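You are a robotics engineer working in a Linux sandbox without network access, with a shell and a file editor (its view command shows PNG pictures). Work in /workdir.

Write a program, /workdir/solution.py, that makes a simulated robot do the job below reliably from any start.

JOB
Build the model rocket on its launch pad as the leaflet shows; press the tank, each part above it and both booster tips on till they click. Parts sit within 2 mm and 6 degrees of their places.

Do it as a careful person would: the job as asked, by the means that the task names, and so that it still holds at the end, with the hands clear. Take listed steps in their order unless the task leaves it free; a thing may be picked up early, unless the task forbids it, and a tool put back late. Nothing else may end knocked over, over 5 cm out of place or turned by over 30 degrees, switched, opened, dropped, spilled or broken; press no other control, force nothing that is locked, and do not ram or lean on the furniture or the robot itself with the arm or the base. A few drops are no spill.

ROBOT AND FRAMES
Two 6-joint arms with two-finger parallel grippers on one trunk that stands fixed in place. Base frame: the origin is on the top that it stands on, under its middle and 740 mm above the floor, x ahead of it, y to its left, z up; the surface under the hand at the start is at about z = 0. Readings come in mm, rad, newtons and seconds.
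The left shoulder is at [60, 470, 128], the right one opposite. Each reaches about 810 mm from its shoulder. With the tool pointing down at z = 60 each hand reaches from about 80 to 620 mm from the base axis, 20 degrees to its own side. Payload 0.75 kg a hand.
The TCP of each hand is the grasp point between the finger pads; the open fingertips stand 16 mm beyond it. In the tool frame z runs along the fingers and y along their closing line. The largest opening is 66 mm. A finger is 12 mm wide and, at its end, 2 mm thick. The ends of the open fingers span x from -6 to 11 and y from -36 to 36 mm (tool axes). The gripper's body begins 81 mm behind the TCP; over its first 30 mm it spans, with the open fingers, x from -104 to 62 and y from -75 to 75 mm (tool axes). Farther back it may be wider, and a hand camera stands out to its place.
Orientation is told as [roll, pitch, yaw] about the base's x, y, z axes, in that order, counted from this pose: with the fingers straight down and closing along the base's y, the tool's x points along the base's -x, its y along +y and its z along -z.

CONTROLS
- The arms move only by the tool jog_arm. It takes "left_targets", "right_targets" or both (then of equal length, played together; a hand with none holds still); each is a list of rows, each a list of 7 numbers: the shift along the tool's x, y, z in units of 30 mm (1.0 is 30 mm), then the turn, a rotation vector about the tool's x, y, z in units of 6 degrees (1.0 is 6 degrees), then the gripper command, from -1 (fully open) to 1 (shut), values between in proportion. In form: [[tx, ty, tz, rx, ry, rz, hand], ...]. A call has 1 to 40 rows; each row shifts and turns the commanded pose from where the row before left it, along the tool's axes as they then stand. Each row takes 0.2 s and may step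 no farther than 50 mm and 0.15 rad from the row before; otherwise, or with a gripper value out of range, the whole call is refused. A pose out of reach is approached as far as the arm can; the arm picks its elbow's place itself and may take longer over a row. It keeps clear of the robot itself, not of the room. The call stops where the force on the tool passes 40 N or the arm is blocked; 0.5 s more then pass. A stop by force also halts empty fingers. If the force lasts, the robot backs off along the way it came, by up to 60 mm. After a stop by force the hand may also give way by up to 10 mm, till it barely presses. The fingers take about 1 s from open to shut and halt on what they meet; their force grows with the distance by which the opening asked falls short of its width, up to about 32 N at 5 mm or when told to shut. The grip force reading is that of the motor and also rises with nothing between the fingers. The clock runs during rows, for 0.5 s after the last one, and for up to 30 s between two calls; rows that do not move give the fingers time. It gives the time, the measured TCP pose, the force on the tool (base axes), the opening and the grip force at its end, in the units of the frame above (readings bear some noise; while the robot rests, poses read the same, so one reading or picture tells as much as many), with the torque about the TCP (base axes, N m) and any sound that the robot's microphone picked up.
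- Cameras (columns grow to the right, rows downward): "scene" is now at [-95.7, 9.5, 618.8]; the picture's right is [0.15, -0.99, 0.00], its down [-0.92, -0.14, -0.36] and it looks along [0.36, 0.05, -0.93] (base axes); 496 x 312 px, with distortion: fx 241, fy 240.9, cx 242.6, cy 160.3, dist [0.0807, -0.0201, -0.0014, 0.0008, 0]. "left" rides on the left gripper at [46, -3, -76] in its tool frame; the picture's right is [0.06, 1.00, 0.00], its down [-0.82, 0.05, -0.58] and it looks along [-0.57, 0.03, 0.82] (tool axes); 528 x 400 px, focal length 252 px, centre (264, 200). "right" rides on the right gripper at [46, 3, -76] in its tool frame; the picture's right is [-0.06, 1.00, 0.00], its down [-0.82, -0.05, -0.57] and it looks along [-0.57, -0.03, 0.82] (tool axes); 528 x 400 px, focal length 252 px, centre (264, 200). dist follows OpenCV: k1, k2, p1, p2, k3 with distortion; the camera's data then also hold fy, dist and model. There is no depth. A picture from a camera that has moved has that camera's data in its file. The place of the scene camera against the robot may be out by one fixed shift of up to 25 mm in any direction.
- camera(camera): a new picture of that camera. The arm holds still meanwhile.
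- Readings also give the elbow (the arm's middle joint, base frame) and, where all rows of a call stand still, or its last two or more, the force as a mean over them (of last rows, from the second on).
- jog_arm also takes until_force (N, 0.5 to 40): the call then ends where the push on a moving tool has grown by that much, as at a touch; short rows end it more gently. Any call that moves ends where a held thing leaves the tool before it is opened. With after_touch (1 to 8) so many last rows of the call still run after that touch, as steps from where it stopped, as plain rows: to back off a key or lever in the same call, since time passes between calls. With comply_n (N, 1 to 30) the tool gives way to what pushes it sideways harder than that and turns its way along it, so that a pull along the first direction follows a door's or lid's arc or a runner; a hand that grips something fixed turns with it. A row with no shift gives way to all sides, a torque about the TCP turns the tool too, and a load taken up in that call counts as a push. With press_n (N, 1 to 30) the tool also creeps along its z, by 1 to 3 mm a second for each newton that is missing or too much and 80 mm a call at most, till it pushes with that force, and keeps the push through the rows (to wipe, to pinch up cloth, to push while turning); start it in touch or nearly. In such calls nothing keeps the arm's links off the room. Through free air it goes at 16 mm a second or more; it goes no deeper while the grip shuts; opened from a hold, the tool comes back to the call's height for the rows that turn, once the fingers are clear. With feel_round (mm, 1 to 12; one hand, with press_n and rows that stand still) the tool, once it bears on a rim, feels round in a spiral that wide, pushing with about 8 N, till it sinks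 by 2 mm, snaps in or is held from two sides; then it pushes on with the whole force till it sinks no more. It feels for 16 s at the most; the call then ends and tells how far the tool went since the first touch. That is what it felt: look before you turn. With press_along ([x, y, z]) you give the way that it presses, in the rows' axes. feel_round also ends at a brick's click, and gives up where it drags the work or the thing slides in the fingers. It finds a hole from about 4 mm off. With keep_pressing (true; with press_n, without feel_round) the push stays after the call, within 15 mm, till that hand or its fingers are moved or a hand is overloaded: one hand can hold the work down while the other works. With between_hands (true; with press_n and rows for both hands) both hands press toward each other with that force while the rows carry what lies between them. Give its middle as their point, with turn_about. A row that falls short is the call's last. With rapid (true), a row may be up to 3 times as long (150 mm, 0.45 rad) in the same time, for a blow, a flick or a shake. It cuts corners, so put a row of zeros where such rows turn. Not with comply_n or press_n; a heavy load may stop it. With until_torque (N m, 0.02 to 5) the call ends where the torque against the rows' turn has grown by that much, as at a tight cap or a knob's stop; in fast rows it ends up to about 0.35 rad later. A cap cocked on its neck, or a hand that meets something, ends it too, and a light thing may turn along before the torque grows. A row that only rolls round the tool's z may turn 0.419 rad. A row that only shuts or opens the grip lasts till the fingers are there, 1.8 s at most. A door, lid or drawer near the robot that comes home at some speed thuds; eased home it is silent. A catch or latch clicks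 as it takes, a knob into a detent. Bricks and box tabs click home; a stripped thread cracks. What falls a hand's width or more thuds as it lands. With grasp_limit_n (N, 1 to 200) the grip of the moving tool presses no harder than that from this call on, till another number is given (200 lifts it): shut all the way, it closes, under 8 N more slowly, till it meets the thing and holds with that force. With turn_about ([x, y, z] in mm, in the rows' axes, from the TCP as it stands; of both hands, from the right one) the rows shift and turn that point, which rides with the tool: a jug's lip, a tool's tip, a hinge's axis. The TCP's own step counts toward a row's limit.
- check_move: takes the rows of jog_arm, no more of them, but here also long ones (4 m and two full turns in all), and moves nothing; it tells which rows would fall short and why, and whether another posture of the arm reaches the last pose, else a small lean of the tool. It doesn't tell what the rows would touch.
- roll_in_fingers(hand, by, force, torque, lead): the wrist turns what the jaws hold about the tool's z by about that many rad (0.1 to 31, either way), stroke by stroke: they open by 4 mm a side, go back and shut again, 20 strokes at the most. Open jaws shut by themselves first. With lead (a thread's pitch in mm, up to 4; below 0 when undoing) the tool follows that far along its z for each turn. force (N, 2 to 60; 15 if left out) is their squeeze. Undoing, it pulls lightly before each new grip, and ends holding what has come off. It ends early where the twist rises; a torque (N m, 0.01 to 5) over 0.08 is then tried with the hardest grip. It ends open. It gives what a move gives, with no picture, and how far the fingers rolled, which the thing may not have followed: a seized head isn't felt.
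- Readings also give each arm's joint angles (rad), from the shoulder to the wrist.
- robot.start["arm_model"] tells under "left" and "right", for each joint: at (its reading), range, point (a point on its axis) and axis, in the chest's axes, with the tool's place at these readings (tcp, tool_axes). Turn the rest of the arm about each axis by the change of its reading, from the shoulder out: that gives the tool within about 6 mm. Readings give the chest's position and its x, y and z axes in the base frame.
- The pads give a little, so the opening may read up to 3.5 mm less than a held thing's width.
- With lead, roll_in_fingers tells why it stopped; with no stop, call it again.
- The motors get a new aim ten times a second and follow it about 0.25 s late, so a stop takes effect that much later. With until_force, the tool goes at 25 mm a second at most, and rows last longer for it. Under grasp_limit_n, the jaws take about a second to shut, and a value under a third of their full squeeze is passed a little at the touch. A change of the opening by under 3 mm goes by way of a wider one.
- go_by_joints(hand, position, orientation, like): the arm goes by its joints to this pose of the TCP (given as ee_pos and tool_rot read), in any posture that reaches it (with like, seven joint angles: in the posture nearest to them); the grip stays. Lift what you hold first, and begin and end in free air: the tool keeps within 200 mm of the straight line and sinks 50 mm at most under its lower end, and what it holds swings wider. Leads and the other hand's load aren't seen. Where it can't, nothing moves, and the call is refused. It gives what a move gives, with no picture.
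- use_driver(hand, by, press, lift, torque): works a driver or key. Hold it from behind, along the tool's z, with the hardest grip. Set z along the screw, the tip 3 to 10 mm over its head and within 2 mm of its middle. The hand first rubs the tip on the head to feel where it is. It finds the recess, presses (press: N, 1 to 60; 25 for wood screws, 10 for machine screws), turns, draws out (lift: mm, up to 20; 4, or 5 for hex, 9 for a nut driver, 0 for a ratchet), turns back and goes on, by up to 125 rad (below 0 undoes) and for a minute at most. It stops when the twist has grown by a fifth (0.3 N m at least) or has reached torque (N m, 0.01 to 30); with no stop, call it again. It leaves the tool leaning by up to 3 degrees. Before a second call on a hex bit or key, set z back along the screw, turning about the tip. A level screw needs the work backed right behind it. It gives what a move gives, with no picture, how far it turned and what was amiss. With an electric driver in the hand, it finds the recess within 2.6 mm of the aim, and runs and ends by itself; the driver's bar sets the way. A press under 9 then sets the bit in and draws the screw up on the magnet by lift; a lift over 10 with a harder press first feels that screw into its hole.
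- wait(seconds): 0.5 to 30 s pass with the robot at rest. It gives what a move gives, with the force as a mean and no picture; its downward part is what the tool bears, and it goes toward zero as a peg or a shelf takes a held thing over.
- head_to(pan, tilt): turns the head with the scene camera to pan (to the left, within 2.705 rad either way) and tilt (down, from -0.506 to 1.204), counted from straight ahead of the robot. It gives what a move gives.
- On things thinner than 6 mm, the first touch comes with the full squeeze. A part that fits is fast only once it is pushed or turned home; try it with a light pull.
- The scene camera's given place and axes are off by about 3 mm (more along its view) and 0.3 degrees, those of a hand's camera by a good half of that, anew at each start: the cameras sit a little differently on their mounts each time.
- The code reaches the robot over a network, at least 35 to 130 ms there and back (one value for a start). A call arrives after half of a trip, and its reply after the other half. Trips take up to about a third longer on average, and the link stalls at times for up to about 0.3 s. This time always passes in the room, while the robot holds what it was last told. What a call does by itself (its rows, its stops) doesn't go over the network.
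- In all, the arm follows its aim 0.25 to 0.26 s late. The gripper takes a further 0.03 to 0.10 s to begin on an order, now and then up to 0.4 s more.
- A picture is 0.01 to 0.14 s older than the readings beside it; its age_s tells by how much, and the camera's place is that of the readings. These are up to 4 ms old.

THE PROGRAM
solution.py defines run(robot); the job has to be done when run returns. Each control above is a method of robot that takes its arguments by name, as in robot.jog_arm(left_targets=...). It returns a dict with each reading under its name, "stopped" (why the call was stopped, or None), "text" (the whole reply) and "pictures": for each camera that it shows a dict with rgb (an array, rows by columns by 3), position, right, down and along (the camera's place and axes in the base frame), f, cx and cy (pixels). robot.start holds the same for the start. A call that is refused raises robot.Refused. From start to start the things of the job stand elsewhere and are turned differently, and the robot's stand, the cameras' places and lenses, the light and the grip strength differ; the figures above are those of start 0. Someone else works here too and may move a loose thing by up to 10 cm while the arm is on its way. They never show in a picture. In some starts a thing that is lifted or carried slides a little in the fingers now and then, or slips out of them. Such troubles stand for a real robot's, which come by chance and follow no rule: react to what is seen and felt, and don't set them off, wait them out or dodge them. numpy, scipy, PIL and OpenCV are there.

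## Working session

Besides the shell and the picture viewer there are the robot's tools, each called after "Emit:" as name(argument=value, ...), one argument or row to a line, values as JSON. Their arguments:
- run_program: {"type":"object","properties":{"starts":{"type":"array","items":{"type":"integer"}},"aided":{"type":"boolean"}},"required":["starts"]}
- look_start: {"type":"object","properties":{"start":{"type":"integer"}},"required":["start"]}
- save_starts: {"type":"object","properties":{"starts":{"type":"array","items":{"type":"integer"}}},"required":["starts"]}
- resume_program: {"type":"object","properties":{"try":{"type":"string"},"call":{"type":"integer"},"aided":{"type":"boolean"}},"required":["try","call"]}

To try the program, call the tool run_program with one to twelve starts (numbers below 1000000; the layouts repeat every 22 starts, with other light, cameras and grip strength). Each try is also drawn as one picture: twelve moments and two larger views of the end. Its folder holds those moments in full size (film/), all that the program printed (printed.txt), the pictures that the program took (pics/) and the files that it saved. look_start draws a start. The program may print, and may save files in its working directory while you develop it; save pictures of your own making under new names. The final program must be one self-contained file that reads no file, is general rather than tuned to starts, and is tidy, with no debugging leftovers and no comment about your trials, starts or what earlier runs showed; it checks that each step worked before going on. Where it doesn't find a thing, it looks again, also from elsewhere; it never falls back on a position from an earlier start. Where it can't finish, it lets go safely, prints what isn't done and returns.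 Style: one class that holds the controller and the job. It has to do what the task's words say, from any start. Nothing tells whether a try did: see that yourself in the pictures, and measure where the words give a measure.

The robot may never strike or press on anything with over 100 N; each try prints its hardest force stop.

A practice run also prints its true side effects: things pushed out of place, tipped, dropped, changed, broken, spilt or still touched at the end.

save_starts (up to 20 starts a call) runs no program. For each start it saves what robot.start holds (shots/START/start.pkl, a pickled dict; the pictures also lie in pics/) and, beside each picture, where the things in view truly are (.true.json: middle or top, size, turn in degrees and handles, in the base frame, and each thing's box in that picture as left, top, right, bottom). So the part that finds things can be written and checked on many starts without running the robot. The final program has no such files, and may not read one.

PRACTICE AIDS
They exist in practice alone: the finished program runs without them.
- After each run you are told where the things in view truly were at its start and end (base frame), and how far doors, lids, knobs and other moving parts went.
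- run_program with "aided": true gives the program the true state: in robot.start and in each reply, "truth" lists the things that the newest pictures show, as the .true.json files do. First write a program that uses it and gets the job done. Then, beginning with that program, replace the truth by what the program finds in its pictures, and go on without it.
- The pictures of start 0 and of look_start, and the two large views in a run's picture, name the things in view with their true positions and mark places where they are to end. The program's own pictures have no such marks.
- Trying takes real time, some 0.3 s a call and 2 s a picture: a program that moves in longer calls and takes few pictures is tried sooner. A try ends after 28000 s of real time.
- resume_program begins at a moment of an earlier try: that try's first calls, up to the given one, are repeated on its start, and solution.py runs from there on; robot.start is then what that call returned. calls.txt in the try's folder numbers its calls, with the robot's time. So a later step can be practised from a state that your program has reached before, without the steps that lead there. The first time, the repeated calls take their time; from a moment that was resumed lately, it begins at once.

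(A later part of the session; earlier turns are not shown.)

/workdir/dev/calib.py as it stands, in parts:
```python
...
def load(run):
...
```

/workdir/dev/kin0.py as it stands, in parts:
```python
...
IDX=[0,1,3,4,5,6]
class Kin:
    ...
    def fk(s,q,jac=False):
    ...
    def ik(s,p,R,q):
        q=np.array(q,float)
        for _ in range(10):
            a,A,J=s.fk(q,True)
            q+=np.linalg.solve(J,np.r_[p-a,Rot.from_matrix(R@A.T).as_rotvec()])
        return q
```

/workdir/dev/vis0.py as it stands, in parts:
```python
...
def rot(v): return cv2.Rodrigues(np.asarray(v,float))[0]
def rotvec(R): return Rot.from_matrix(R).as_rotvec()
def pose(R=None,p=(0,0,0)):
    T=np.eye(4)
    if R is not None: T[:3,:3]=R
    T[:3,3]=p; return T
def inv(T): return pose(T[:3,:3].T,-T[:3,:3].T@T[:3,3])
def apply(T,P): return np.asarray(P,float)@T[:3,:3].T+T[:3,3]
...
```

```bash
cd /workdir; cat dev/vis0.py; cat dev/parts0.py; cat dev/calib.py
```

```text
import numpy as np, cv2
from types import SimpleNamespace as NS
from scipy.spatial import ConvexHull
from scipy.spatial.transform import Rotation as Rot
def rot(v): return cv2.Rodrigues(np.asarray(v,float))[0]
def rotvec(R): return Rot.from_matrix(R).as_rotvec()
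def pose(R=None,p=(0,0,0)):
    T=np.eye(4)
    if R is not None: T[:3,:3]=R
    T[:3,3]=p; return T
def inv(T): return pose(T[:3,:3].T,-T[:3,:3].T@T[:3,3])
def apply(T,P): return np.asarray(P,float)@T[:3,:3].T+T[:3,3]
def upright(x,y,z=0,yaw=0): return pose(rot([0,0,yaw]),(x,y,z))
def shape(): return NS(P=[],T=[],id=[],walls=[],cones=[],hulls=[],names=[])
def add_line(s,a,b,n,name=''):
    a,b=np.array(a,float),np.array(b,float)
    u=((np.arange(n)+1)/(n+1))[:,None]
    s.P.append(a+(b-a)*u); s.T.append(np.tile((b-a)/np.linalg.norm(b-a),(n,1))); s.id.append(np.full(n,len(s.names))); s.names.append(name)
def add_circle(s,r,z,n,at=(0,0),name='',keep=None):
    a=(np.arange(n)+.5)*2*np.pi/n
    if keep is not None: a=a[keep(a)]
    s.P.append(np.c_[at[0]+r*np.cos(a),at[1]+r*np.sin(a),0*a+z]); s.T.append(np.c_[-np.sin(a),np.cos(a),0*a]); s.id.append(np.full(len(a),len(s.names))); s.names.append(name)
def add_lathe(s,prof,at=(0,0),bore=0,ns=None,name=''):
    for k,((r0,z0),(r1,z1)) in enumerate(zip(prof,prof[1:])):
        if z1>z0:
            s.cones.append([*at,r0,z0,r1,z1,bore])
            n=ns[k] if ns else 4
            for u in (np.arange(n)+.5)/n: s.walls.append([*at,r0+(r1-r0)*u,z0+(z1-z0)*u,(r1-r0)/(z1-z0),len(s.names)])
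            s.names.append(f'{name}wall{k}')
def add_hull(s,pts): s.hulls.append(np.unique(ConvexHull(pts).equations.round(6),axis=0))
def add_loop(s,pts,n,name=''):
    for k,(a,b) in enumerate(zip(pts,[*pts[1:],pts[0]])): add_line(s,a,b,n[k%len(n)],f'{name}{k}')
def rect(a,b,z): return [(a,b,z),(-a,b,z),(-a,-b,z),(a,-b,z)]
def done(s):
    s.P,s.T,s.id=np.vstack(s.P),np.vstack(s.T),np.concatenate(s.id)
    s.walls=np.array(s.walls).reshape(-1,6); s.cones=np.array(s.cones).reshape(-1,7); return s
def samples(s,eye):
    w=s.walls; d=eye[:2]-w[:,:2]; D=np.hypot(*d.T)+1e-9
    c=(w[:,2]+w[:,4]*(eye[2]-w[:,3]))/D
    ok=np.abs(c)<0.98; c=np.clip(c,-.98,.98)
    P,T,I,O=[s.P],[s.T],[s.id],[np.ones(len(s.P),bool)]
    for sg in (1,-1):
        a=np.arctan2(d[:,1],d[:,0])+sg*np.arccos(c); e=np.c_[np.cos(a),np.sin(a)]
        P.append(np.c_[w[:,:2]+e*w[:,2:3],w[:,3]]); T.append(np.c_[e*w[:,4:5],np.ones(len(w))]); I.append(w[:,5].astype(int)); O.append(ok)
    return np.vstack(P),np.vstack(T),np.concatenate(I),np.concatenate(O)
def hidden(s,P,eye,grow=-0.25):
    d=eye-P; out=np.zeros(len(P),bool)
    if len(s.cones):
        cx,cy,r0,z0,r1,z1,bore=s.cones.T[:,None,:]
        x,y,z=P[:,:1]-cx,P[:,1:2]-cy,P[:,2:3]; dx,dy,dz=d[:,:1],d[:,1:2],d[:,2:3]+1e-9
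        g=max(grow,-0.05)
        a,b=(z0-g-z)/dz,(z1+g-z)/dz
        s0,s1=np.maximum(np.minimum(a,b),0),np.minimum(np.maximum(a,b),1)
        A=dx*dx+dy*dy+1e-9; m=-(x*dx+y*dy)/A; h=np.hypot(x+m*dx,y+m*dy)
        sl=(r1-r0)/(z1-z0); k=sl*dz
        t=np.clip(m+k*h/np.sqrt(A*np.maximum(A-k*k,1e-9)),s0,s1)
        rad=lambda t: np.hypot(x+t*dx,y+t*dy)
        out|=((s1>s0)&(rad(t)<r0+sl*(z+t*dz-z0)+grow)&(np.maximum(rad(s0),rad(s1))>bore-grow*(bore>0))).any(1)
    for H in s.hulls:
        num=-(P@H[:,:3].T+H[:,3]-grow); den=d@H[:,:3].T+1e-12; t=num/den
        out|=np.maximum(np.where(den<0,t,-9).max(1),0)<np.minimum(np.where(den>0,t,9).min(1),1)
    return out
def view(pic):
    T=pose(Rot.from_matrix(np.c_[pic['right'],pic['down'],pic['along']]).as_matrix(),pic['position'])
    im=pic['rgb'].astype(np.float32)
    return NS(T=T,f=pic['f'],c=np.array([pic['cx'],pic['cy']])-0.5,rgb=pic['rgb'],im=cv2.GaussianBlur(im,(0,0),0.6),block=[])
def project(v,X): return X[...,:2]/X[...,2:]*v.f+v.c
def normals(v,X,Tn):
    t=project(v,X+Tn*0.01)-project(v,X); L=np.linalg.norm(t,axis=1,keepdims=True)+1e-12
    return np.c_[t[:,1],-t[:,0]]/L
def visible(v,s,T):
    eye=inv(T)[:3,3]; P,Tn,I,ok=samples(s,eye); X=apply(T,P)
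    ok=ok&~hidden(s,P,eye)&(X[:,2]>15)
    for b,B,g in v.block:
        Bi=inv(B); ok&=~hidden(b,apply(Bi,X),Bi[:3,3],g)
    u=project(v,X); h,w=v.im.shape[:2]
    ok&=(u[:,0]>3)&(u[:,0]<w-4)&(u[:,1]>3)&(u[:,1]<h-4)
    return P,Tn,I,ok
def find_edges(v,u,n,reach,K=4):
    s=np.arange(-reach-1,reach+1.01,0.5); t=np.c_[-n[:,1],n[:,0]]
    prof=0
    for o in (-1,0,1):
        g=(u[:,None]+s[None,:,None]*n[:,None]+o*t[:,None]).astype(np.float32)
        prof=prof+cv2.remap(v.im,g[...,0],g[...,1],cv2.INTER_CUBIC,borderMode=cv2.BORDER_REPLICATE)/3
    e=np.linalg.norm(prof[:,2:]-prof[:,:-2],axis=2)
    a,b,c=e[:,:-2],e[:,1:-1],e[:,2:]
    near=cv2.dilate(e,np.ones((1,11),np.uint8))[:,1:-1]
    w=np.where((b>a)&(b>=c),b*b/(b*b+36)*(b/(near+1e-6))**2,0)
    at=s[2:-2]+0.25*(a-c)/np.minimum(a-2*b+c,-1e-6)
    i=np.argsort(-w,1)[:,:K]
    return np.take_along_axis(at,i,1),np.take_along_axis(w,i,1)
def nudge(T,x,c): 
    R=rot(x[3:]); return pose(R,c+x[:3]-R@c)@T
def fit(v,s,T,sigmas=(4,2,1,0.5),prior=(30,0.3),T0=None):
    T0=T if T0 is None else T0; mid=s.P.mean(0)
    W0=np.diag([prior[0]**-2]*3+[prior[1]**-2]*3)
    for sg in sigmas:
        P,Tn,I,ok=visible(v,s,T); P,Tn,I=P[ok],Tn[ok],I[ok]
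        if len(P)<8: return NS(T=T,score=0,n=0,ok=ok,rms=9)
        X=apply(T,P); u0=project(v,X); n=normals(v,X,Tn@T[:3,:3].T)
        at,w=find_edges(v,u0,n,np.ceil(2.5*sg+1),K=6 if sg>2 else 3)
        for it in range(5):
            X=apply(T,P); c=apply(T,mid); r=at-((project(v,X)-u0)*n).sum(1)[:,None]
            p=w*np.exp(-r*r/(2*sg*sg)); tot=p.sum(1); wt=tot/(tot+0.1); res=(p*r).sum(1)/(tot+1e-9)
            g=np.c_[n,-(n*X[:,:2]).sum(1)/X[:,2]]*v.f/X[:,2:]
            J=np.c_[g,np.cross(X-c,g)]; k=wt/(sg*sg*4)
            H=J.T@(J*k[:,None])
            e=np.r_[apply(T0,mid)-c,rotvec(T0[:3,:3]@T[:3,:3].T)]
            T=nudge(T,np.linalg.solve(H+W0,J.T@(k*res)+W0@e),c)
    return NS(T=T,score=wt.mean(),n=len(P),ok=ok,res=res,wt=wt,id=I,hit=u0+n*(p*at).sum(1)[:,None]/(tot[:,None]+1e-9),nrm=n,H=H,rms=np.sqrt((wt*res**2).sum()/wt.sum()))
def draw(v,items,z=4,pad=15,box=None,flip=True):
    U=[]
    for s,T in items:
        P,Tn,I,ok=visible(v,s,T); U.append(project(v,apply(T,P[ok])))
    U=np.vstack(U)
    if box is None: box=(*np.maximum(U.min(0)-pad,0).astype(int),*(U.max(0)+pad).astype(int)) if len(U) else (0,0,528,400)
    im=cv2.resize(v.rgb[box[1]:box[3],box[0]:box[2],::-1],None,fx=z,fy=z,interpolation=cv2.INTER_CUBIC)
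    for u in U: cv2.circle(im,tuple(np.round(((u-box[:2]+.5)*z-.5)*8).astype(int)),7,(255,0,255),-1,cv2.LINE_AA,3)
    return np.ascontiguousarray(im[::-1,::-1]) if flip else im
def tile(ims,out,cols=4,size=450,labels=None):
    t=[]
    for k,im in enumerate(ims):
        f=size/max(im.shape[:2]); im=cv2.resize(im,None,fx=f,fy=f,interpolation=cv2.INTER_AREA)
        b=np.zeros((size,size,3),np.uint8); b[:im.shape[0],:im.shape[1]]=im[:size,:size]
        if labels: cv2.putText(b,str(labels[k]),(3,16),0,0.55,(0,255,255),1,cv2.LINE_AA)
        t.append(b)
    while len(t)%cols: t.append(0*t[0])
    cv2.imwrite(out,np.vstack([np.hstack(t[j:j+cols]) for j in range(0,len(t),cols)]))
def edge_maps(v,im=None):
    im=v.im if im is None else im
    if im.ndim==2: im=im[...,None]
    gx,gy=(cv2.Sobel(im,cv2.CV_32F,a,b,scale=1/8).reshape(im.shape) for a,b in((1,0),(0,1)))
    xx,xy,yy=(gx*gx).sum(2),(gx*gy).sum(2),(gy*gy).sum(2); out=[]
    for a in np.arange(8)*np.pi/8:
        c,s=np.cos(a),np.sin(a); e=(c*c*xx+2*c*s*xy+s*s*yy); e=e*(e/(xx+yy+1e-3))**3
        out.append(np.pad(cv2.GaussianBlur((e/(e+36)).astype(np.float32),(0,0),1.0),100))
    return out
def shift(v,s,T,maps,R=40):
    P,Tn,I,ok=visible(v,s,T); X=apply(T,P[ok]); u=np.round(project(v,X)).astype(int)+100
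    n=normals(v,X,Tn[ok]@T[:3,:3].T); k=np.round(np.arctan2(n[:,1],n[:,0])*8/np.pi).astype(int)%8
    S=sum(maps[j][y-R:y+R+1,x-R:x+R+1] for (x,y),j in zip(u,k))/len(u)
    y,x=np.unravel_index(S.argmax(),S.shape)
    return pose(p=(*(np.array([x-R,y-R])*X[:,2].mean()/v.f),0))@T,S.max()
from vis0 import *
def rpeg(s,r,z0,zc,rt,z1,n=24):
    add_lathe(s,[(r,z0),(r,zc),(rt,z1)],ns=[2,0],name='peg')
    add_circle(s,r,z0,n,name='pegfoot'); add_circle(s,r,zc,n,name='pegsh'); add_circle(s,rt,z1,n,name='pegtop')
def key(s,a,b,z0,zc,ch,z1):
    add_hull(s,rect(a,b,z0)+rect(a,b,zc)+rect(a-ch,b-ch,z1))
    add_loop(s,rect(a,b,z0),(8,5),'keyfoot'); add_loop(s,rect(a,b,zc),(8,5),'keysh'); add_loop(s,rect(a-ch,b-ch,z1),(8,5),'keytop')
    for p,q in zip(rect(a,b,z0),rect(a,b,zc)): add_line(s,p,q,3,'keyv')
def pad(z1=10,r2=69,z2=14,a=11.5,b=8,zc=33,ch=2):
    s=shape(); add_lathe(s,[(72,0),(72,z1),(r2,z2)],ns=[1,0])
    add_circle(s,72,0,100,name='foot'); add_circle(s,72,z1,100,name='sh'); add_circle(s,r2,z2,100,name='top')
    key(s,a,b,z2,zc,ch,35); return done(s)
def tail(H=62,a=11,b=7,zc=70.3,ch=1.5,ri=16,ro=22,wb=5.5,wn=2.6,zb=6,sa=11.8,sb=8.3,top=72):
    s=shape(); add_lathe(s,[(26,0),(26,H)],ns=[14]); add_circle(s,26,0,56,name='foot')
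    add_circle(s,26,H,64,name='top',keep=lambda t:np.abs(np.sin(2*t))<0.97)
    key(s,a,b,H,zc,ch,top); add_loop(s,rect(sa,sb,0),(8,5),'sock')
    e=np.sqrt(26**2-wn**2)
    for k in range(4):
        T=upright(0,0,0,np.pi/4+k*np.pi/2)
        q=apply(T,[(e,wn,H),(ro,wn,H),(ro,wb,H),(ri,wb,H),(ri,-wb,H),(ro,-wb,H),(ro,-wn,H),(e,-wn,H)])
        for p0,p1,n,nm in zip(q,q[1:],(2,1,3,5,3,1,2),('neck','lip','side','back','side','lip','neck')): add_line(s,p0,p1,n,nm)
        for p in (q[0],q[-1]): add_line(s,p,[p[0],p[1],zb],10,'slot')
        add_line(s,[*q[0][:2],zb],[*q[-1][:2],zb],2,'slotend')
    return done(s)
def tank(H=58,r=11,zc=65.5,rt=9.5,b0=43.5,b1=49.5,c=41,ro=14,ri=11.6,z0=6,z1=20,rc=12.5,sa=11.3,sb=7.3,top=67):
    s=shape(); add_lathe(s,[(26,0),(26,H)],ns=[14]); add_circle(s,26,0,56,name='foot'); add_circle(s,26,H,56,name='top')
    add_circle(s,26,b0,40,name='b0'); add_circle(s,26,b1,40,name='b1'); rpeg(s,r,H,zc,rt,top); add_loop(s,rect(sa,sb,0),(8,5),'sock')
    for x in (c,-c):
        add_lathe(s,[(ro,z0),(ro,z1)],(x,0),ri,[3],'ring')
        for rr,z,nm in((ro,z0,'ro0'),(ro,z1,'ro1'),(ri,z0,'ri0'),(rc,z1,'ri1')): add_circle(s,rr,z,28,(x,0),nm)
    return done(s)
def adapter(z1=9,r2=19,H=22,r=11,zc=29.5,rt=9.5,sr=11.3,top=31):
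    s=shape(); add_lathe(s,[(26,0),(26,z1),(r2,H)],ns=[3,4]); add_circle(s,26,0,56,name='foot'); add_circle(s,26,z1,56,name='sh'); add_circle(s,r2,H,44,name='top')
    rpeg(s,r,H,zc,rt,top); add_circle(s,sr,0,24,name='sock'); return done(s)
def upper(H=40,r=9,zc=47.5,rt=7.5,sr=11.3,top=49):
    s=shape(); add_lathe(s,[(19,0),(19,H)],ns=[12]); add_circle(s,19,0,44,name='foot'); add_circle(s,19,H,44,name='top')
    rpeg(s,r,H,zc,rt,top); add_circle(s,sr,0,24,name='sock'); return done(s)
def ogive(R,z1,H,rs,sr):
    us=np.array([.15,.3,.45,.6,.72,.84,.93,1]); prof=[(R,0),(R,z1)]+[(r,z1+u*(H-z1)) for r,u in zip(rs,us)]
    s=shape(); add_lathe(s,prof,ns=[3]+[2]*8); add_circle(s,R,0,44,name='foot'); add_circle(s,sr,0,24,name='sock')
    for r,z in prof[2:]: add_circle(s,r,z,40,name='ring')
    return done(s)
def booster(rn=8,r1=6,zn=10,r2=8.5,z2=14,rb=11,zc=72,H=90,r=7,zs=94.7,rt=5.8,top=96):
    s=shape(); add_lathe(s,[(rn,0),(r1,zn),(r2,zn),(rb,z2),(rb,zc),(13.5,zc),(13.5,H)],ns=[3,0,1,14,0,5])
    for rr,z,nm in((rn,0,'foot'),(r1,zn,'noz'),(r2,zn,'base'),(rb,z2,'taper'),(rb,zc,'under'),(13.5,zc,'collar'),(13.5,H,'top')): add_circle(s,rr,z,32,name=nm)
    rpeg(s,r,H,zs,rt,top,20); return done(s)
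def fin(t=2.25,tb=5,wb=5,xk=14,zk=18,L=50,H=54,c=1.2,zc=2,Hb=54):
    s=shape()
    bar=lambda g,z:[(g,wb-g,z),(g,g-wb,z),(tb-g,g-wb,z),(tb-g,wb-g,z)]
    add_hull(s,bar(0,H)+bar(0,zc)+bar(c,0)); add_loop(s,bar(0,H),(5,2,0,2),'bartop'); add_loop(s,bar(c,0),(4,1,0,1),'barfoot'); add_loop(s,bar(0,zc),(5,2,0,2),'barsh')
    for p,q in zip(bar(0,H),bar(0,zc)): add_line(s,p,q,12,'barv')
    pts=[]
    for g in (1,-1):
        o=[(tb,g*t,Hb),(xk,g*t,Hb),(L,g*t,zk),(L,g*t,zc),(tb,g*t,zc)]; pts+=o+[(L-c,g*(t-c),0),(tb,g*(t-c),0)]
        for p,q,n,nm in zip(o,o[1:],(4,14,5,10),('bltop','slope','tipv','blsh')): add_line(s,p,q,n,nm)
        add_line(s,pts[-2],pts[-1],10,'blfoot'); add_line(s,(tb,g*t,H),(tb,g*wb,H),1,'lip')
    add_line(s,(L,t,zk),(L,-t,zk),2,'knee'); add_line(s,(xk,t,Hb),(xk,-t,Hb),2,'crest')
    add_hull(s,pts); return done(s)
def fingers(w):
    s=shape()
    for g in (1,-1):
        q=[(10.5,0,13.5),(1,0,13),(10.5,2,13.5),(1,2,13),(21,24,-40),(-20.5,5.8,-40),(21,5.8,-40),(-20.5,24,-40)]
        add_hull(s,[(x,g*(y+w/2),z) for x,y,z in q])
        add_hull(s,[(x,g*(y+w/2),z) for x in(-25,30) for y in (6,34) for z in (-40,-70)])
    s.P=s.T=[np.zeros((0,3))]; s.id=[[]]; return done(s)
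import sys; sys.path.insert(0,'dev')
from parts0 import *
from kin0 import rpy
import pickle, inspect
from scipy.optimize import least_squares
np.set_printoptions(suppress=True,linewidth=200,precision=2)
def load(run):
    L=pickle.load(open(f'runs/{run}/log.pkl','rb')); last={}; out={}
    for i,(n,k,o) in enumerate(L):
        last={**last,**o}
        if n=='camera' and k['camera']!='scene':
            h=k['camera']; v=view(o['pictures'][h]); v.h=h; v.i=i; v.rd=last; v.truth=o.get('truth')
            v.tool={a:pose(rpy(last[a+'_tool_rot']),last[a+'_ee_pos']) for a in('left','right')}
            v.block=[(fingers(last[h+'_grip_width']),inv(v.T)@v.tool[h],1.0)]
            out[i]=v
    return out
def true_pose(t):
    T=upright(*t['centre'][:2],t['foot_top_z'][0],np.radians(t['yaw']))
    return T@pose(p=(-25,0,0)) if t['name']=='fin' else T
def multi(v,s,T,n=25,sp=5,sr=0.05,seed=0):
    rng=np.random.default_rng(seed); best=None
    for k in range(n):
        Tk=nudge(T,rng.normal(size=6)*([sp]*3+[sr]*3)*(k>0),apply(T,s.P.mean(0)))
        r=fit(v,s,Tk,prior=(15,.1),T0=T)
        if r.n and (best is None or r.wt.sum()>best.wt.sum()): best=r
    return best
def calibrate(fn,obs,free,fixed={},rounds=4,prior=2.0):
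    par={k:p.default for k,p in inspect.signature(fn).parameters.items()}; par.update(fixed); x0=np.array([par[k] for k in free],float)
    Ts=[T for v,T in obs]
    for sg in ([3,2,1.2,.8,.5,.5])[-rounds:]:
        s=fn(**par); rs=[fit(v,s,T,sigmas=(sg,),prior=(5,.1)) for (v,_),T in zip(obs,Ts)]; Ts=[r.T for r in rs]; mid=s.P.mean(0)
        def res(x):
            s=fn(**{**par,**dict(zip(free,x))}); out=[(x[:len(free)]-x0)/prior]
            for j,((v,_),r) in enumerate(zip(obs,rs)):
                d=x[len(free)+6*j:][:6]; T=nudge(r.T,d,apply(r.T,mid))
                if not hasattr(r,'ok2'): r.ok2=r.ok
                P=samples(s,inv(T)[:3,3])[0][r.ok]
                out+=[np.sqrt(r.wt)*((project(v,apply(T,P))-r.hit)*r.nrm).sum(1),d*[.05,.05,.05,3,3,3]]
            return np.concatenate(out)
        o=least_squares(res,np.r_[[par[k] for k in free],np.zeros(6*len(obs))],max_nfev=3,method='trf')
        par.update(zip(free,o.x)); Ts=[nudge(r.T,o.x[len(free)+6*j:][:6],apply(r.T,mid)) for j,r in enumerate(rs)]
    sd=np.sqrt(np.diag(np.linalg.inv(o.jac.T@o.jac)))*0.4
    print(fn.__name__,', '.join(f'{k}={par[k]:.2f}(±{e:.2f})' for k,e in zip(free,sd)))
    s=fn(**par); rs=[fit(v,s,T,sigmas=(.5,),prior=(5,.1)) for (v,_),T in zip(obs,Ts)]
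    print('  ',[(v.i,round(float(r.score),2),round(float(r.rms),2)) for (v,_),r in zip(obs,rs)])
    return s,rs
```

View /workdir/start0/pics/000_scene.png

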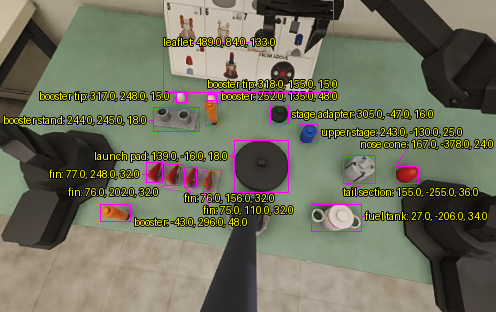

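```bash
cd /workdir; cat solution.py | sed -n 40,200p; ls runs/005_start0 runs/005_start0/film; ls shots/0 shots/0/pics; python -c "
import json;d=json.load(open('shots/0/pics/000_scene.true.json'));print(json.dumps(d)[:3000])"
```

```text
def to_rpy(R): return [float(x) for x in Rot.from_matrix(R@R0).as_euler('xyz')]
def run(robot):
    b=B(robot); rng=np.random.default_rng(1)
    def gbj(h,p,R):
        try:
            o=b.call('go_by_joints',hand=h,position=[float(x) for x in p],orientation=to_rpy(R)); b.cmd[h]=(np.array(p,float),R)
        except robot.Refused as e: print('refused',e)
    c=np.array(b.thing('launch pad')['centre'],float); c[2]=0
    try:
        gbj('right',[250,-300,280],rpy([0,0,0])); gbj('left',[250,300,280],rpy([0,0,0]))
        for h,s in (('right',-1),('left',1)):
            R=rpy([0,0,0]); p=c+[0,0,170]
            b.go(h,p+[0,0,60],R); b.go(h,p,R); b.pic(h)
            # small to-and-fro moves
            for d in ([20,0,0],[-20,0,0],[0,20,0],[0,-20,0],[0,0,-30]):
                b.go(h,p+d,R); b.go(h,p,R); b.pic(h)
            for w in ([.15,0,0],[-.15,0,0],[0,.15,0],[0,-.15,0],[0,0,.15],[0,0,-.15]):
                b.go(h,p,rpy(w)); b.go(h,p,R); b.pic(h)
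            for k in range(16):
                yaw=-s*(-0.8+3.6*k/15); R=rpy([0,0,yaw])
                if k%2: R=Rot.from_rotvec([*rng.normal(size=2)*.15,0]).as_matrix()@R
                z=rng.uniform(140,260)
                p=c+[0,0,z]+rpy([0,0,yaw])[:,0]*rng.uniform(-10,z*.15)+rpy([0,0,yaw])[:,1]*rng.uniform(-40,40)
                p[0]=max(p[0],c[0]-20)
                o=b.go(h,p,R); b.pic(h)
                if 'out of reach' in o['text']: print(o['text']); gbj(h,c+[30,0,230],R)
            b.go(h,[250,s*300,280],rpy([0,0,0]))
    finally: b.save()
runs/005_start0:
calls.txt
film
film.png
log.pkl
pics
printed.txt
solution.py

runs/005_start0/film:
00_0s.png
01_20s.png
02_45s.png
03_63s.png
04_87s.png
05_104s.png
06_134s.png
07_160s.png
08_204s.png
09_240s.png
10_298s.png
11_339s.png
shots/0:
pics
start.pkl

shots/0/pics:
000_left.json
000_left.png
000_left.true.json
000_right.json
000_right.png
000_right.true.json
000_scene.json
000_scene.png
000_scene.true.json
{"time_s": 0.0, "things": [{"name": "launch pad", "centre": [139.0, -16.0, 18.0], "size": [144.0, 144.0, 35.0], "yaw": -91.0, "tilt": 0, "foot_top_z": [0.0, 35.0], "box": [234, 140, 288, 192]}, {"name": "tail section", "centre": [155.0, -255.0, 36.0], "size": [52.0, 52.0, 72.0], "yaw": -50.0, "tilt": 0, "foot_top_z": [0.0, 72.0], "box": [343, 155, 375, 183]}, {"name": "fin", "centre": [77.0, 248.0, 32.0], "size": [50.0, 10.0, 54.0], "yaw": -1.0, "tilt": 0, "foot_top_z": [5.0, 59.0], "box": [146, 162, 162, 182]}, {"name": "fin", "centre": [76.0, 202.0, 32.0], "size": [50.0, 10.0, 54.0], "yaw": -1.0, "tilt": 0, "foot_top_z": [5.0, 59.0], "box": [165, 164, 179, 185]}, {"name": "fin", "centre": [76.0, 156.0, 32.0], "size": [50.0, 10.0, 54.0], "yaw": -1.0, "tilt": 0, "foot_top_z": [5.0, 59.0], "box": [184, 167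, 196, 187]}, {"name": "fin", "centre": [75.0, 110.0, 32.0], "size": [50.0, 10.0, 54.0], "yaw": -1.0, "tilt": 0, "foot_top_z": [5.0, 59.0], "box": [203, 171, 213, 191]}, {"name": "booster", "centre": [252.0, 135.0, 48.0], "size": [27.0, 27.0, 96.0], "yaw": 26.0, "tilt": 0, "foot_top_z": [0.0, 96.0], "box": [205, 100, 217, 125]}, {"name": "booster", "centre": [-43.0, 296.0, 48.0], "size": [27.0, 27.0, 96.0], "yaw": -6.0, "tilt": 0, "foot_top_z": [0.0, 96.0], "box": [100, 204, 130, 221]}, {"name": "fuel tank", "centre": [27.0, -206.0, 34.0], "size": [110.0, 52.0, 67.0], "yaw": -91.0, "tilt": 0, "foot_top_z": [0.0, 67.0], "box": [311, 204, 361, 231]}, {"name": "booster tip", "centre": [317.0, 248.0, 15.0], "size": [27.0, 27.0, 30.0], "yaw": -132.0, "tilt": 0, "foot_top_z": [0.0, 30.0], "box": [176, 91, 186, 102]}, {"name": "booster tip", "centre": [318.0, 155.0, 15.0], "size": [27.0, 27.0, 30.0], "yaw": -142.0, "tilt": 0, "foot_top_z": [0.0, 30.0], "box": [207, 94, 216, 103]}, {"name": "stage adapter", "centre": [305.0, -47.0, 16.0], "size": [52.0, 52.0, 31.0], "yaw": -56.0, "tilt": 0, "foot_top_z": [0.0, 31.0], "box": [270, 105, 288, 123]}, {"name": "upper stage", "centre": [243.0, -130.0, 25.0], "size": [38.0, 38.0, 49.0], "yaw": 90.0, "tilt": 0, "foot_top_z": [0.0, 49.0], "box": [299, 124, 317, 143]}, {"name": "nose cone", "centre": [167.0, -378.0, 24.0], "size": [38.0, 38.0, 48.0], "yaw": 14.0, "tilt": 0, "foot_top_z": [0.0, 48.0], "box": [395, 166, 418, 183]}, {"name": "leaflet", "centre": [489.0, 84.0, 133.0], "size": [420.0, 193.0, 265.0], "yaw": -91.0, "tilt": 0, "foot_top_z": [0.0, 265.0], "box": [163, -2, 333, 92]}, {"name": "booster stand", "centre": [244.0, 245.0, 18.0], "size": [120.0, 56.0, 35.0], "yaw": -90.0, "tilt": 0, "foot_top_z": [0.0, 35.0], "box": [153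, 107, 199, 131]}]}
```

```bash
cd /workdir; python -c "
import pickle,numpy as np
np.set_printoptions(suppress=True,precision=2,linewidth=200)
d=pickle.load(open('dev/padfits.pkl','rb'))
for k in d: print(k,len(d[k]))
for k,v in d[0][0].items(): print(k,v)
L=pickle.load(open('runs/006_start0/log.pkl','rb'))
s=L[0][2]
print(s.keys()); print(s['arm_model']['right']); print(s['text'][:3000])
"
```

```text
0 56
5 56
14 56
i 5
h right
q [1.39 0.37 0.   1.28 0.   1.52 1.39]
tool [[ -1.    -0.    -0.01 140.5 ]
 [ -0.     1.    -0.02 -17.9 ]
 [  0.01  -0.02  -1.   162.9 ]
 [  0.     0.     0.     1.  ]]
cam [[  0.06   0.82   0.57  94.4 ]
 [  1.    -0.03  -0.05 -12.5 ]
 [ -0.02   0.57  -0.82 238.3 ]
 [  0.     0.     0.     1.  ]]
fit [[  -1.      0.02   -0.     -3.41]
 [   0.02    0.82    0.57 -101.13]
 [   0.01    0.57   -0.82  217.96]
 [   0.      0.      0.      1.  ]]
W [[ -0.02   1.     0.   139.  ]
 [ -1.    -0.02  -0.   -16.  ]
 [ -0.     0.     1.     0.  ]
 [  0.     0.     0.     1.  ]]
H [[  139.53    -0.88     2.01    -3.99  1329.75   935.64]
 [   -0.88    97.89    35.91  -594.67   -52.5    -69.11]
 [    2.01    35.91    31.71   -56.25    -1.02    56.48]
 [   -3.99  -594.67   -56.25 61124.14  -110.29   111.03]
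 [ 1329.75   -52.5     -1.02  -110.29 41889.09 27855.23]
 [  935.64   -69.11    56.48   111.03 27855.23 21483.91]]
mid [-0.    0.   12.72]
score 0.7039550074966534
F [2.2, 6.3, 3.1]
dict_keys(['stopped', 'text', 'time', 'left_ee_pos', 'left_tool_rot', 'left_wrist_force', 'left_ft_torque', 'left_grip_width', 'left_gripper_force', 'left_joint angles', 'left_elbow', 'right_ee_pos', 'right_tool_rot', 'right_wrist_force', 'right_ft_torque', 'right_grip_width', 'right_gripper_force', 'right_joint angles', 'right_elbow', 'chest position', 'chest axes', 'head pan, tilt', 'truth', 'pictures', 'arm_model'])
{'at': [0.97669, 0.67003, 0.0, 0.61977, 0.00175, 1.87571, 0.96796], 'range': [[-3.05433, 3.05433], [-1.81514, 1.22173], [0.0, 0.0], [0.03491, 3.10669], [-3.05433, 3.05433], [-1.8326, 2.19911], [-3.05433, 3.05433]], 'point': [[60.0, -470.0, -48.0], [60.0, -470.0, 0.0], [60.0, -470.0, 0.0], [190.4, -277.0, 198.2], [298.0, -117.7, 253.7], [351.8, -38.1, 281.4], [350.3, -40.1, 176.7]], 'axis': [[0.0, 0.0, 1.0], [-0.8286, 0.5598, 0.0], [0.0, 0.0, 0.0], [-0.8286, 0.5598, 0.0], [0.5379, 0.7961, 0.2773], [-0.8289, 0.5594, 0.0016], [-0.0147, -0.0189, -0.9997]], 'slides': [False, False, False, False, False, False, False], 'tcp': [348.9, -41.9, 81.7], 'tool_axes': [[-0.9999, -0.0082, 0.0141], [-0.0085, 0.9998, -0.0188], [-0.0139, -0.0189, -0.9997]]}
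time: 0.0
left_ee_pos: [304.7, 287.6, 322.8]
left_tool_rot: [0.01, 0.016, -0.004]
left_wrist_force: [0.5, -0.6, 0.4]
left_ft_torque: [-0.04, 0.01, -0.03]
left_grip_width: 66.0
left_gripper_force: 0.1
left_joint angles: [0.641, -0.122, 0.0, 1.389, 0.0, 1.894, 0.637]
left_elbow: [78.9, 455.3, 432.9]
right_ee_pos: [348.9, -42.0, 209.7]
right_tool_rot: [-0.019, 0.014, 0.009]
right_wrist_force: [-0.9, -0.5, -0.9]
right_ft_torque: [0.0, -0.01, -0.01]
right_grip_width: 66.0
right_gripper_force: 0.0
right_joint angles: [0.977, 0.67, 0.0, 0.62, 0.002, 1.876, 0.969]
right_elbow: [189.3, -279.5, 327.1]
chest position: [-0.1, 0.0, 127.9]
chest axes: [[1.0, -0.0002, 0.0], [0.0002, 1.0, 0.0], [0.0, 0.0, 1.0]]
head pan, tilt: [0.147, 1.201]
```

```bash
cd /workdir; cat > dev/errmodel.py <<'E'
import sys; sys.path.insert(0,'dev')
from vis0 import *
from kin0 import *
import pickle
from scipy.optimize import least_squares
np.set_printoptions(suppress=True,precision=2,linewidth=200)
D=pickle.load(open('dev/padfits.pkl','rb'))
def run(st,h,use_sag,use_x,verbose=False):
    s=pickle.load(open(f'runs/006_start{st}/log.pkl','rb'))[0][2]; K=Kin(s,h)
    obs=[o for o in D[st] if o['h']==h and o['score']>0.45 and not(st==5 and o['i']>=119)]
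    for o in obs:
        q=np.array(o['q']); o['q6']=q[IDX] if len(q)==7 else q
        o['q6']=K.ik(o['tool'][:3,3],o['tool'][:3,:3],o['q6'])
        o['X']=inv(o['tool'])@o['cam']
    def res(x,raw=False):
        out=[];R=[]
        for o in obs:
            q=o['q6']; p,Rm,J=K.fk(q,True)
            # gravity torque of a unit mass at the gripper
            pc=p-Rm[:,2]*120
            tau=np.array([np.cross(J[3:,i],pc-p)[2]+J[2,i] for i in range(6)])/1000
            dq=x[:6]*np.pi/180-use_sag*x[12:18]*tau*np.pi/180
            p,Rm=K.fk(q+dq); C=pose(Rm,p)@o['X']@pose(rot(x[9:12]*np.pi/180*use_x),x[6:9]*use_x)
            T=inv(C)@o['W']@pose(rot([0,0,x[20]*np.pi/180]),(x[18],x[19],0))
            F=o['fit']; e=np.r_[apply(T,o['mid'])-apply(F,o['mid']),rotvec(T[:3,:3]@F[:3,:3].T)]
            Rw=C[:3,:3]; ew=np.r_[Rw@e[:3],np.degrees(Rw@e[3:])]; R.append(ew)
            out.append(ew/[.5,.5,.5,.2,.2,.7])
        if raw: return np.array(R)
        return np.r_[np.concatenate(out),x[:6]/2,x[6:9]/1.5,x[9:12]/0.3,x[12:18]/10,x[18:20]/.3,x[20]/.3]
    r=least_squares(res,np.zeros(21),loss='soft_l1'); E=res(r.x,True); x=r.x
    sd=np.sqrt(np.diag(np.linalg.inv(r.jac.T@r.jac)))
    print(st,h,len(obs),'sag',use_sag,'X',use_x,'dq',x[:6],'X',x[6:12],'sag',x[12:18],'mad',np.median(np.abs(E),0)*1.48)
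    if verbose:
        print('   sd',sd)
        for o,e in zip(obs,E): print('   ',o['i'],e,o['q6'],o['F'])
for st in (0,5,14):
    for h in ('right','left'):
        for a,b in ((0,1),(1,1)): run(st,h,a,b,verbose=(st==0 and h=='right' and a))
E
python dev/errmodel.py
```

```text
0 right 28 sag 0 X 1 dq [ 0.32 -0.02  0.35 -0.7  -1.25  0.05] X [0.87 3.33 2.06 0.71 0.33 0.14] sag [-0.  0.  0. -0. -0.  0.] mad [0.4  0.36 0.43 0.19 0.34 0.7 ]
0 right 28 sag 1 X 1 dq [ 0.32 -0.68 -0.18 -0.71 -1.2  -0.06] X [0.93 2.99 2.53 0.73 0.32 0.13] sag [-0.    1.32  1.75  8.32 -2.53  0.  ] mad [0.37 0.34 0.35 0.16 0.34 0.69]
   sd [ 0.08  0.48  1.03  0.08  0.24  0.44  0.45  0.78  1.06  0.08  0.22  0.3  10.    0.98  3.39  4.93  5.31 10.    0.3   0.3   0.24]
    5 [0.1  0.15 0.48 0.01 0.17 0.69] [1.39 0.37 1.28 0.   1.52 1.39] [2.2, 6.3, 3.1]
    8 [ 0.27  0.14  0.13  0.05  0.23 -1.03] [1.39 0.37 1.28 0.   1.51 1.39] [2.1, 8.4, 3.0]
    11 [-0.46  0.13 -0.15  0.1  -0.14 -0.77] [1.39 0.37 1.29 0.   1.52 1.4 ] [-1.5, -7.0, -3.7]
    14 [-0.33  0.76 -0.51  0.04 -0.13  0.44] [1.4  0.39 1.27 0.   1.52 1.4 ] [2.8, 14.8, 1.5]
    17 [-0.1  -0.27 -0.34  0.06  0.32 -0.03] [1.39 0.36 1.29 0.   1.51 1.39] [-2.1, -12.7, -3.1]
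    20 [-0.44  0.05 -0.75  0.03  0.08 -0.11] [1.39 0.38 1.3  0.   1.51 1.39] [0.2, -3.9, -4.3]
    23 [ 0.11  0.21 -0.31 -0.08  0.35 -0.31] [1.39 0.36 1.3  0.   1.51 1.39] [-1.7, -13.3, -3.8]
    26 [-0.28  0.14  0.03 -0.07 -0.03  0.13] [ 1.4   0.39  1.27 -0.    1.51  1.4 ] [1.0, 15.4, 1.8]
    29 [-1.33  0.17 -0.21  0.19 -0.23 -0.16] [1.39 0.39 1.27 0.01 1.51 1.39] [3.1, 11.4, 1.0]
    32 [ 0.25  0.12 -0.12  0.   -0.32  0.23] [ 1.4   0.38  1.3  -0.01  1.51  1.4 ] [-1.5, -4.6, -4.1]
    35 [-0.01 -0.79 -0.22 -0.03 -0.34  0.05] [1.4  0.38 1.28 0.   1.52 1.39] [-1.1, -5.0, -3.1]
    38 [-0.01 -0.07 -0.29 -0.17 -0.1  -0.11] [1.4  0.38 1.28 0.   1.51 1.4 ] [-0.6, 3.5, 0.5]
    40 [ 0.87 -0.34 -0.53  0.12  0.18  0.13] [ 1.44  0.37  1.21 -0.    1.61  2.23] [0.7, -0.6, -5.3]
    42 [-0.25 -0.25 -0.19  0.2  -0.26  1.44] [1.41 0.54 0.96 0.1  1.87 1.99] [-2.7, -13.9, -5.5]
    44 [ 0.05 -0.69  0.34  0.24  0.06 -1.  ] [ 1.38  0.47  1.03 -0.    1.68  1.7 ] [3.0, 16.9, 3.5]
    46 [ 0.8  -0.19  0.29 -0.07  0.22 -0.5 ] [ 1.45  0.3   1.19 -0.09  1.58  1.53] [2.9, 14.3, 5.4]
    48 [-0.22  0.11  0.15 -0.28 -0.01  1.27] [ 1.39  0.29  1.44 -0.    1.43  1.24] [0.3, 6.6, 3.0]
    50 [-0.24 -0.69  0.32  0.57  0.03  0.49] [ 1.44  0.51  1.05 -0.    1.65  1.05] [-0.7, -14.0, -4.3]
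    52 [ 1.3   1.06  0.19  0.05  0.65 -0.54] [ 1.44  0.36  1.05 -0.    1.78  0.81] [-0.3, 1.0, -3.9]
    54 [ 0.87  0.05  0.1  -0.01 -0.29  0.11] [1.35 0.36 1.03 0.02 1.85 0.48] [0.2, 7.6, 0.1]
    56 [ 0.2  -0.01  0.34 -0.27  0.56  1.54] [1.42 0.32 1.23 0.   1.64 0.31] [3.1, 14.4, 3.0]
    58 [-0.21 -0.45 -0.25 -0.3  -0.74 -0.89] [ 1.27  0.3   1.29  0.12  1.52 -0.09] [4.6, 14.1, 3.2]
    60 [-0.36  0.59 -0.21 -0.28  0.23  0.08] [ 1.4   0.29  1.27  0.    1.63 -0.19] [-0.6, 0.2, -3.9]
    62 [-0.31  0.45  0.11 -0.2   0.46  0.42] [ 1.49  0.29  1.28 -0.14  1.58 -0.34] [0.7, 1.5, 3.4]
    64 [ 0.15 -0.13  0.17 -0.28 -0.28 -1.18] [ 1.4   0.29  1.43 -0.01  1.44 -0.68] [0.2, 6.2, 2.6]
    66 [ 0.05 -0.48  0.23  0.39 -0.18 -0.35] [ 1.4   0.44  0.96 -0.11  1.7  -0.93] [-1.6, -14.6, -7.2]
    68 [ 0.58  1.19  0.8   0.19  0.14 -0.58] [ 1.37  0.24  1.24 -0.01  1.69 -1.19] [1.4, 12.3, 4.8]
    70 [-0.12 -0.6   0.52 -0.07  0.49  0.84] [ 1.41  0.44  1.28 -0.07  1.62 -1.37] [0.5, -1.2, 2.6]
0 left 28 sag 0 X 1 dq [-0.58  1.35 -1.17 -1.95  2.07 -0.36] X [-0.13  3.77 -3.21  0.21 -0.07 -0.04] sag [ 0. -0. -0.  0.  0.  0.] mad [0.25 0.47 0.4  0.12 0.3  0.67]
0 left 28 sag 1 X 1 dq [-0.59  2.71 -3.11 -1.93  2.53 -0.46] X [-0.08  2.51 -1.69  0.17 -0.05 -0.03] sag [ 0.   -2.52  4.61  6.72  4.62 -0.  ] mad [0.23 0.37 0.36 0.15 0.26 0.7 ]
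5 right 28 sag 0 X 1 dq [ 0.16 -0.21  0.68  0.96 -1.69 -1.63] X [-1.71  6.04  2.91  0.76  0.06  0.05] sag [ 0.  0. -0.  0. -0.  0.] mad [0.29 0.33 0.3  0.13 0.21 0.98]
5 right 28 sag 1 X 1 dq [ 0.16 -0.7   0.09  0.94 -1.62 -1.7 ] X [-1.73  5.72  3.36  0.78  0.06  0.05] sag [ 0.    0.98  1.81  6.3  -0.86 -0.  ] mad [0.28 0.32 0.27 0.13 0.21 0.97]
5 left 17 sag 0 X 1 dq [ 1.39  1.31 -0.39 -4.34 -0.21  2.37] X [-2.17  1.98 -0.2   0.69  0.07  0.06] sag [ 0.  0.  0.  0.  0. -0.] mad [0.28 0.17 0.36 0.22 0.49 0.49]
5 left 17 sag 1 X 1 dq [ 1.37  1.93 -5.26 -4.25  0.13  2.38] X [-1.84  1.55  0.32  0.59  0.05  0.04] sag [-0.   -0.79 14.85  5.66  1.42 -0.  ] mad [0.13 0.23 0.3  0.19 0.49 0.5 ]
14 right 28 sag 0 X 1 dq [-0.18 -0.37  0.06  1.63 -0.89 -0.83] X [-0.45  0.96 -0.77  0.58 -0.13 -0.09] sag [0. 0. 0. 0. 0. 0.] mad [0.36 0.19 0.54 0.19 0.2  0.95]
14 right 28 sag 1 X 1 dq [-0.18 -1.34 -0.19  1.62 -0.78 -0.86] X [-0.4   0.4   0.    0.6  -0.14 -0.1 ] sag [-0.    1.79  0.72 15.64  3.76 -0.  ] mad [0.25 0.22 0.42 0.19 0.18 0.95]
14 left 28 sag 0 X 1 dq [-0.94  0.95 -1.1  -0.6   2.48  0.63] X [-1.71  4.2   0.51  0.72  0.06  0.07] sag [ 0.  0. -0.  0.  0. -0.] mad [0.39 0.26 0.41 0.16 0.32 0.66]
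14 left 28 sag 1 X 1 dq [-0.94  2.14 -0.57 -0.61  2.62  0.49] X [-1.64  3.83  0.96  0.71  0.07  0.08] sag [ 0.   -2.29 -2.39  3.51  5.71  0.  ] mad [0.47 0.26 0.46 0.16 0.33 0.67]
```

```bash
cd /workdir; ls -l --time-style=full-iso runs/006_start*/log.pkl runs/006_start*/solution.py; cat > dev/layouts.py <<'E'
import json,glob,numpy as np
def things(n):
    out={}
    for f in sorted(glob.glob(f'shots/{n}/pics/*.true.json')):
        for t in json.load(open(f))['things']: out[(t['name'],tuple(t['centre']))]=t
    return list(out.values())
if __name__=='__main__':
  for n in range(20):
    T=things(n); d=lambda t,s:int(np.hypot(t['centre'][0]-60,t['centre'][1]-s*470))
    s=''
    for nm,ab in (('launch pad','PAD'),('fin','fin'),('booster','bo'),('booster tip','tip'),('tail section','tail'),('fuel tank','tank'),('stage adapter','ad'),('upper stage','up'),('nose cone','no')):
        s+=' '+ab+' '+','.join(f"{d(t,1)}/{d(t,-1)}" for t in T if t['name']==nm)
        if ab=='PAD': s+=' y%4d'%[t for t in T if t['name']==nm][0]['yaw']
    print(n,s)
E
python dev/layouts.py
```

```text
-rw-r--r-- 1 agent agent 37741598 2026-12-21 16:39:18.440662978 +0000 runs/006_start0/log.pkl
-rw-r--r-- 1 agent agent     3426 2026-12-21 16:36:29.373228885 +0000 runs/006_start0/solution.py
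-rw-r--r-- 1 agent agent 37750013 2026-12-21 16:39:26.304662568 +0000 runs/006_start14/log.pkl
-rw-r--r-- 1 agent agent     3426 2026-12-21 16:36:28.645059623 +0000 runs/006_start14/solution.py
-rw-r--r-- 1 agent agent 37741724 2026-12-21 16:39:22.168662783 +0000 runs/006_start5/log.pkl
-rw-r--r-- 1 agent agent     3426 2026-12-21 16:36:30.527394975 +0000 runs/006_start5/solution.py
0  PAD 492/460 y -91 fin 222/718,268/672,314/626,360/580 bo 386/634,202/772 tip 339/762,407/676 tail 731/235 tank 676/266 ad 572/488 up 627/386 no 854/141
1  PAD 463/496 y -93 fin 162/802,203/757,247/711,291/666 bo 572/489,500/573 tip 389/627,275/671 tail 614/330 tank 620/340 ad 760/183 up 722/325 no 785/179
2  PAD 533/434 y -96 fin 253/691,299/645,344/599,390/553 bo 286/661,435/612 tip 294/678,145/837 tail 679/399 tank 697/269 ad 755/334 up 584/484 no 876/229
3  PAD 473/479 y -90 fin 187/788,226/742,268/696,311/651 bo 311/629,528/489 tip 363/727,497/574 tail 664/277 tank 823/187 ad 684/335 up 841/271 no 735/212
4  PAD 455/500 y -94 fin 160/781,205/735,250/690,296/644 bo 359/657,512/542 tip 562/495,323/766 tail 634/329 tank 805/155 ad 595/359 up 794/397 no 673/271
5  PAD 526/470 y  27 fin 225/732,268/685,311/639,354/594 bo 432/644,391/549 tip 269/850,140/846 tail 642/299 tank 833/169 ad 858/309 up 715/356 no 733/207
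6  PAD 566/390 y -98 fin 240/700,286/654,332/608,378/562 bo 454/584,424/730 tip 690/377,415/541 tail 777/224 tank 640/325 ad 715/242 up 931/268 no 884/199
7  PAD 488/468 y -86 fin 186/754,232/708,278/662,324/616 bo 214/828,275/732 tip 609/331,643/400 tail 785/159 tank 759/234 ad 364/595 up 509/554 no 875/220
8  PAD 504/457 y  -8 fin 226/718,259/681,296/644,336/608 bo 292/833,655/397 tip 619/328,194/878 tail 758/190 tank 748/258 ad 441/620 up 920/166 no 648/338
9  PAD 499/466 y -92 fin 216/736,260/691,305/645,350/599 bo 401/592,114/830 tip 560/493,361/579 tail 619/329 tank 731/209 ad 673/344 up 461/604 no 877/189
10  PAD 491/465 y -86 fin 223/725,262/681,302/638,345/595 bo 370/743,372/624 tip 565/463,147/803 tail 735/205 tank 937/312 ad 452/592 up 806/135 no 751/269
11  PAD 459/502 y-106 fin 161/803,204/758,248/713,292/668 bo 222/936,282/859 tip 414/672,211/729 tail 621/445 tank 606/334 ad 510/557 up 658/348 no 698/366
12  PAD 478/474 y-176 fin 220/738,263/692,308/646,352/601 bo 421/616,428/845 tip 193/823,390/557 tail 698/249 tank 789/151 ad 568/477 up 657/373 no 825/278
13  PAD 457/545 y -36 fin 191/749,230/710,271/672,314/635 bo 249/723,314/729 tip 630/378,357/734 tail 620/328 tank 708/268 ad 775/306 up 604/344 no 676/265
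14  PAD 502/492 y  37 fin 143/808,186/762,231/717,276/671 bo 317/933,240/954 tip 407/533,254/703 tail 600/340 tank 660/307 ad 778/247 up 784/443 no 762/341
15  PAD 410/555 y -92 fin 221/725,264/679,308/633,352/588 bo 268/949,296/717 tip 579/517,401/701 tail 697/252 tank 709/302 ad 481/597 up 627/319 no 523/417
16  PAD 498/469 y -87 fin 224/720,267/674,311/629,356/584 bo 192/803,126/827 tip 694/247,403/806 tail 784/226 tank 885/182 ad 569/378 up 842/333 no 688/312
17  PAD 645/305 y 138 fin 349/594,395/550,440/508,486/465 bo 484/599,472/531 tip 742/334,458/713 tail 806/217 tank 928/166 ad 882/292 up 808/136 no 679/417
18  PAD 476/478 y -89 fin 203/738,248/694,294/650,340/606 bo 393/691,283/696 tip 665/393,370/763 tail 700/298 tank 472/585 ad 712/228 up 828/158 no 772/317
19  PAD 499/466 y -81 fin 221/719,267/673,313/627,359/581 bo 166/787,325/833 tip 721/279,417/649 tail 795/306 tank 768/176 ad 551/517 up 641/394 no 907/204
```

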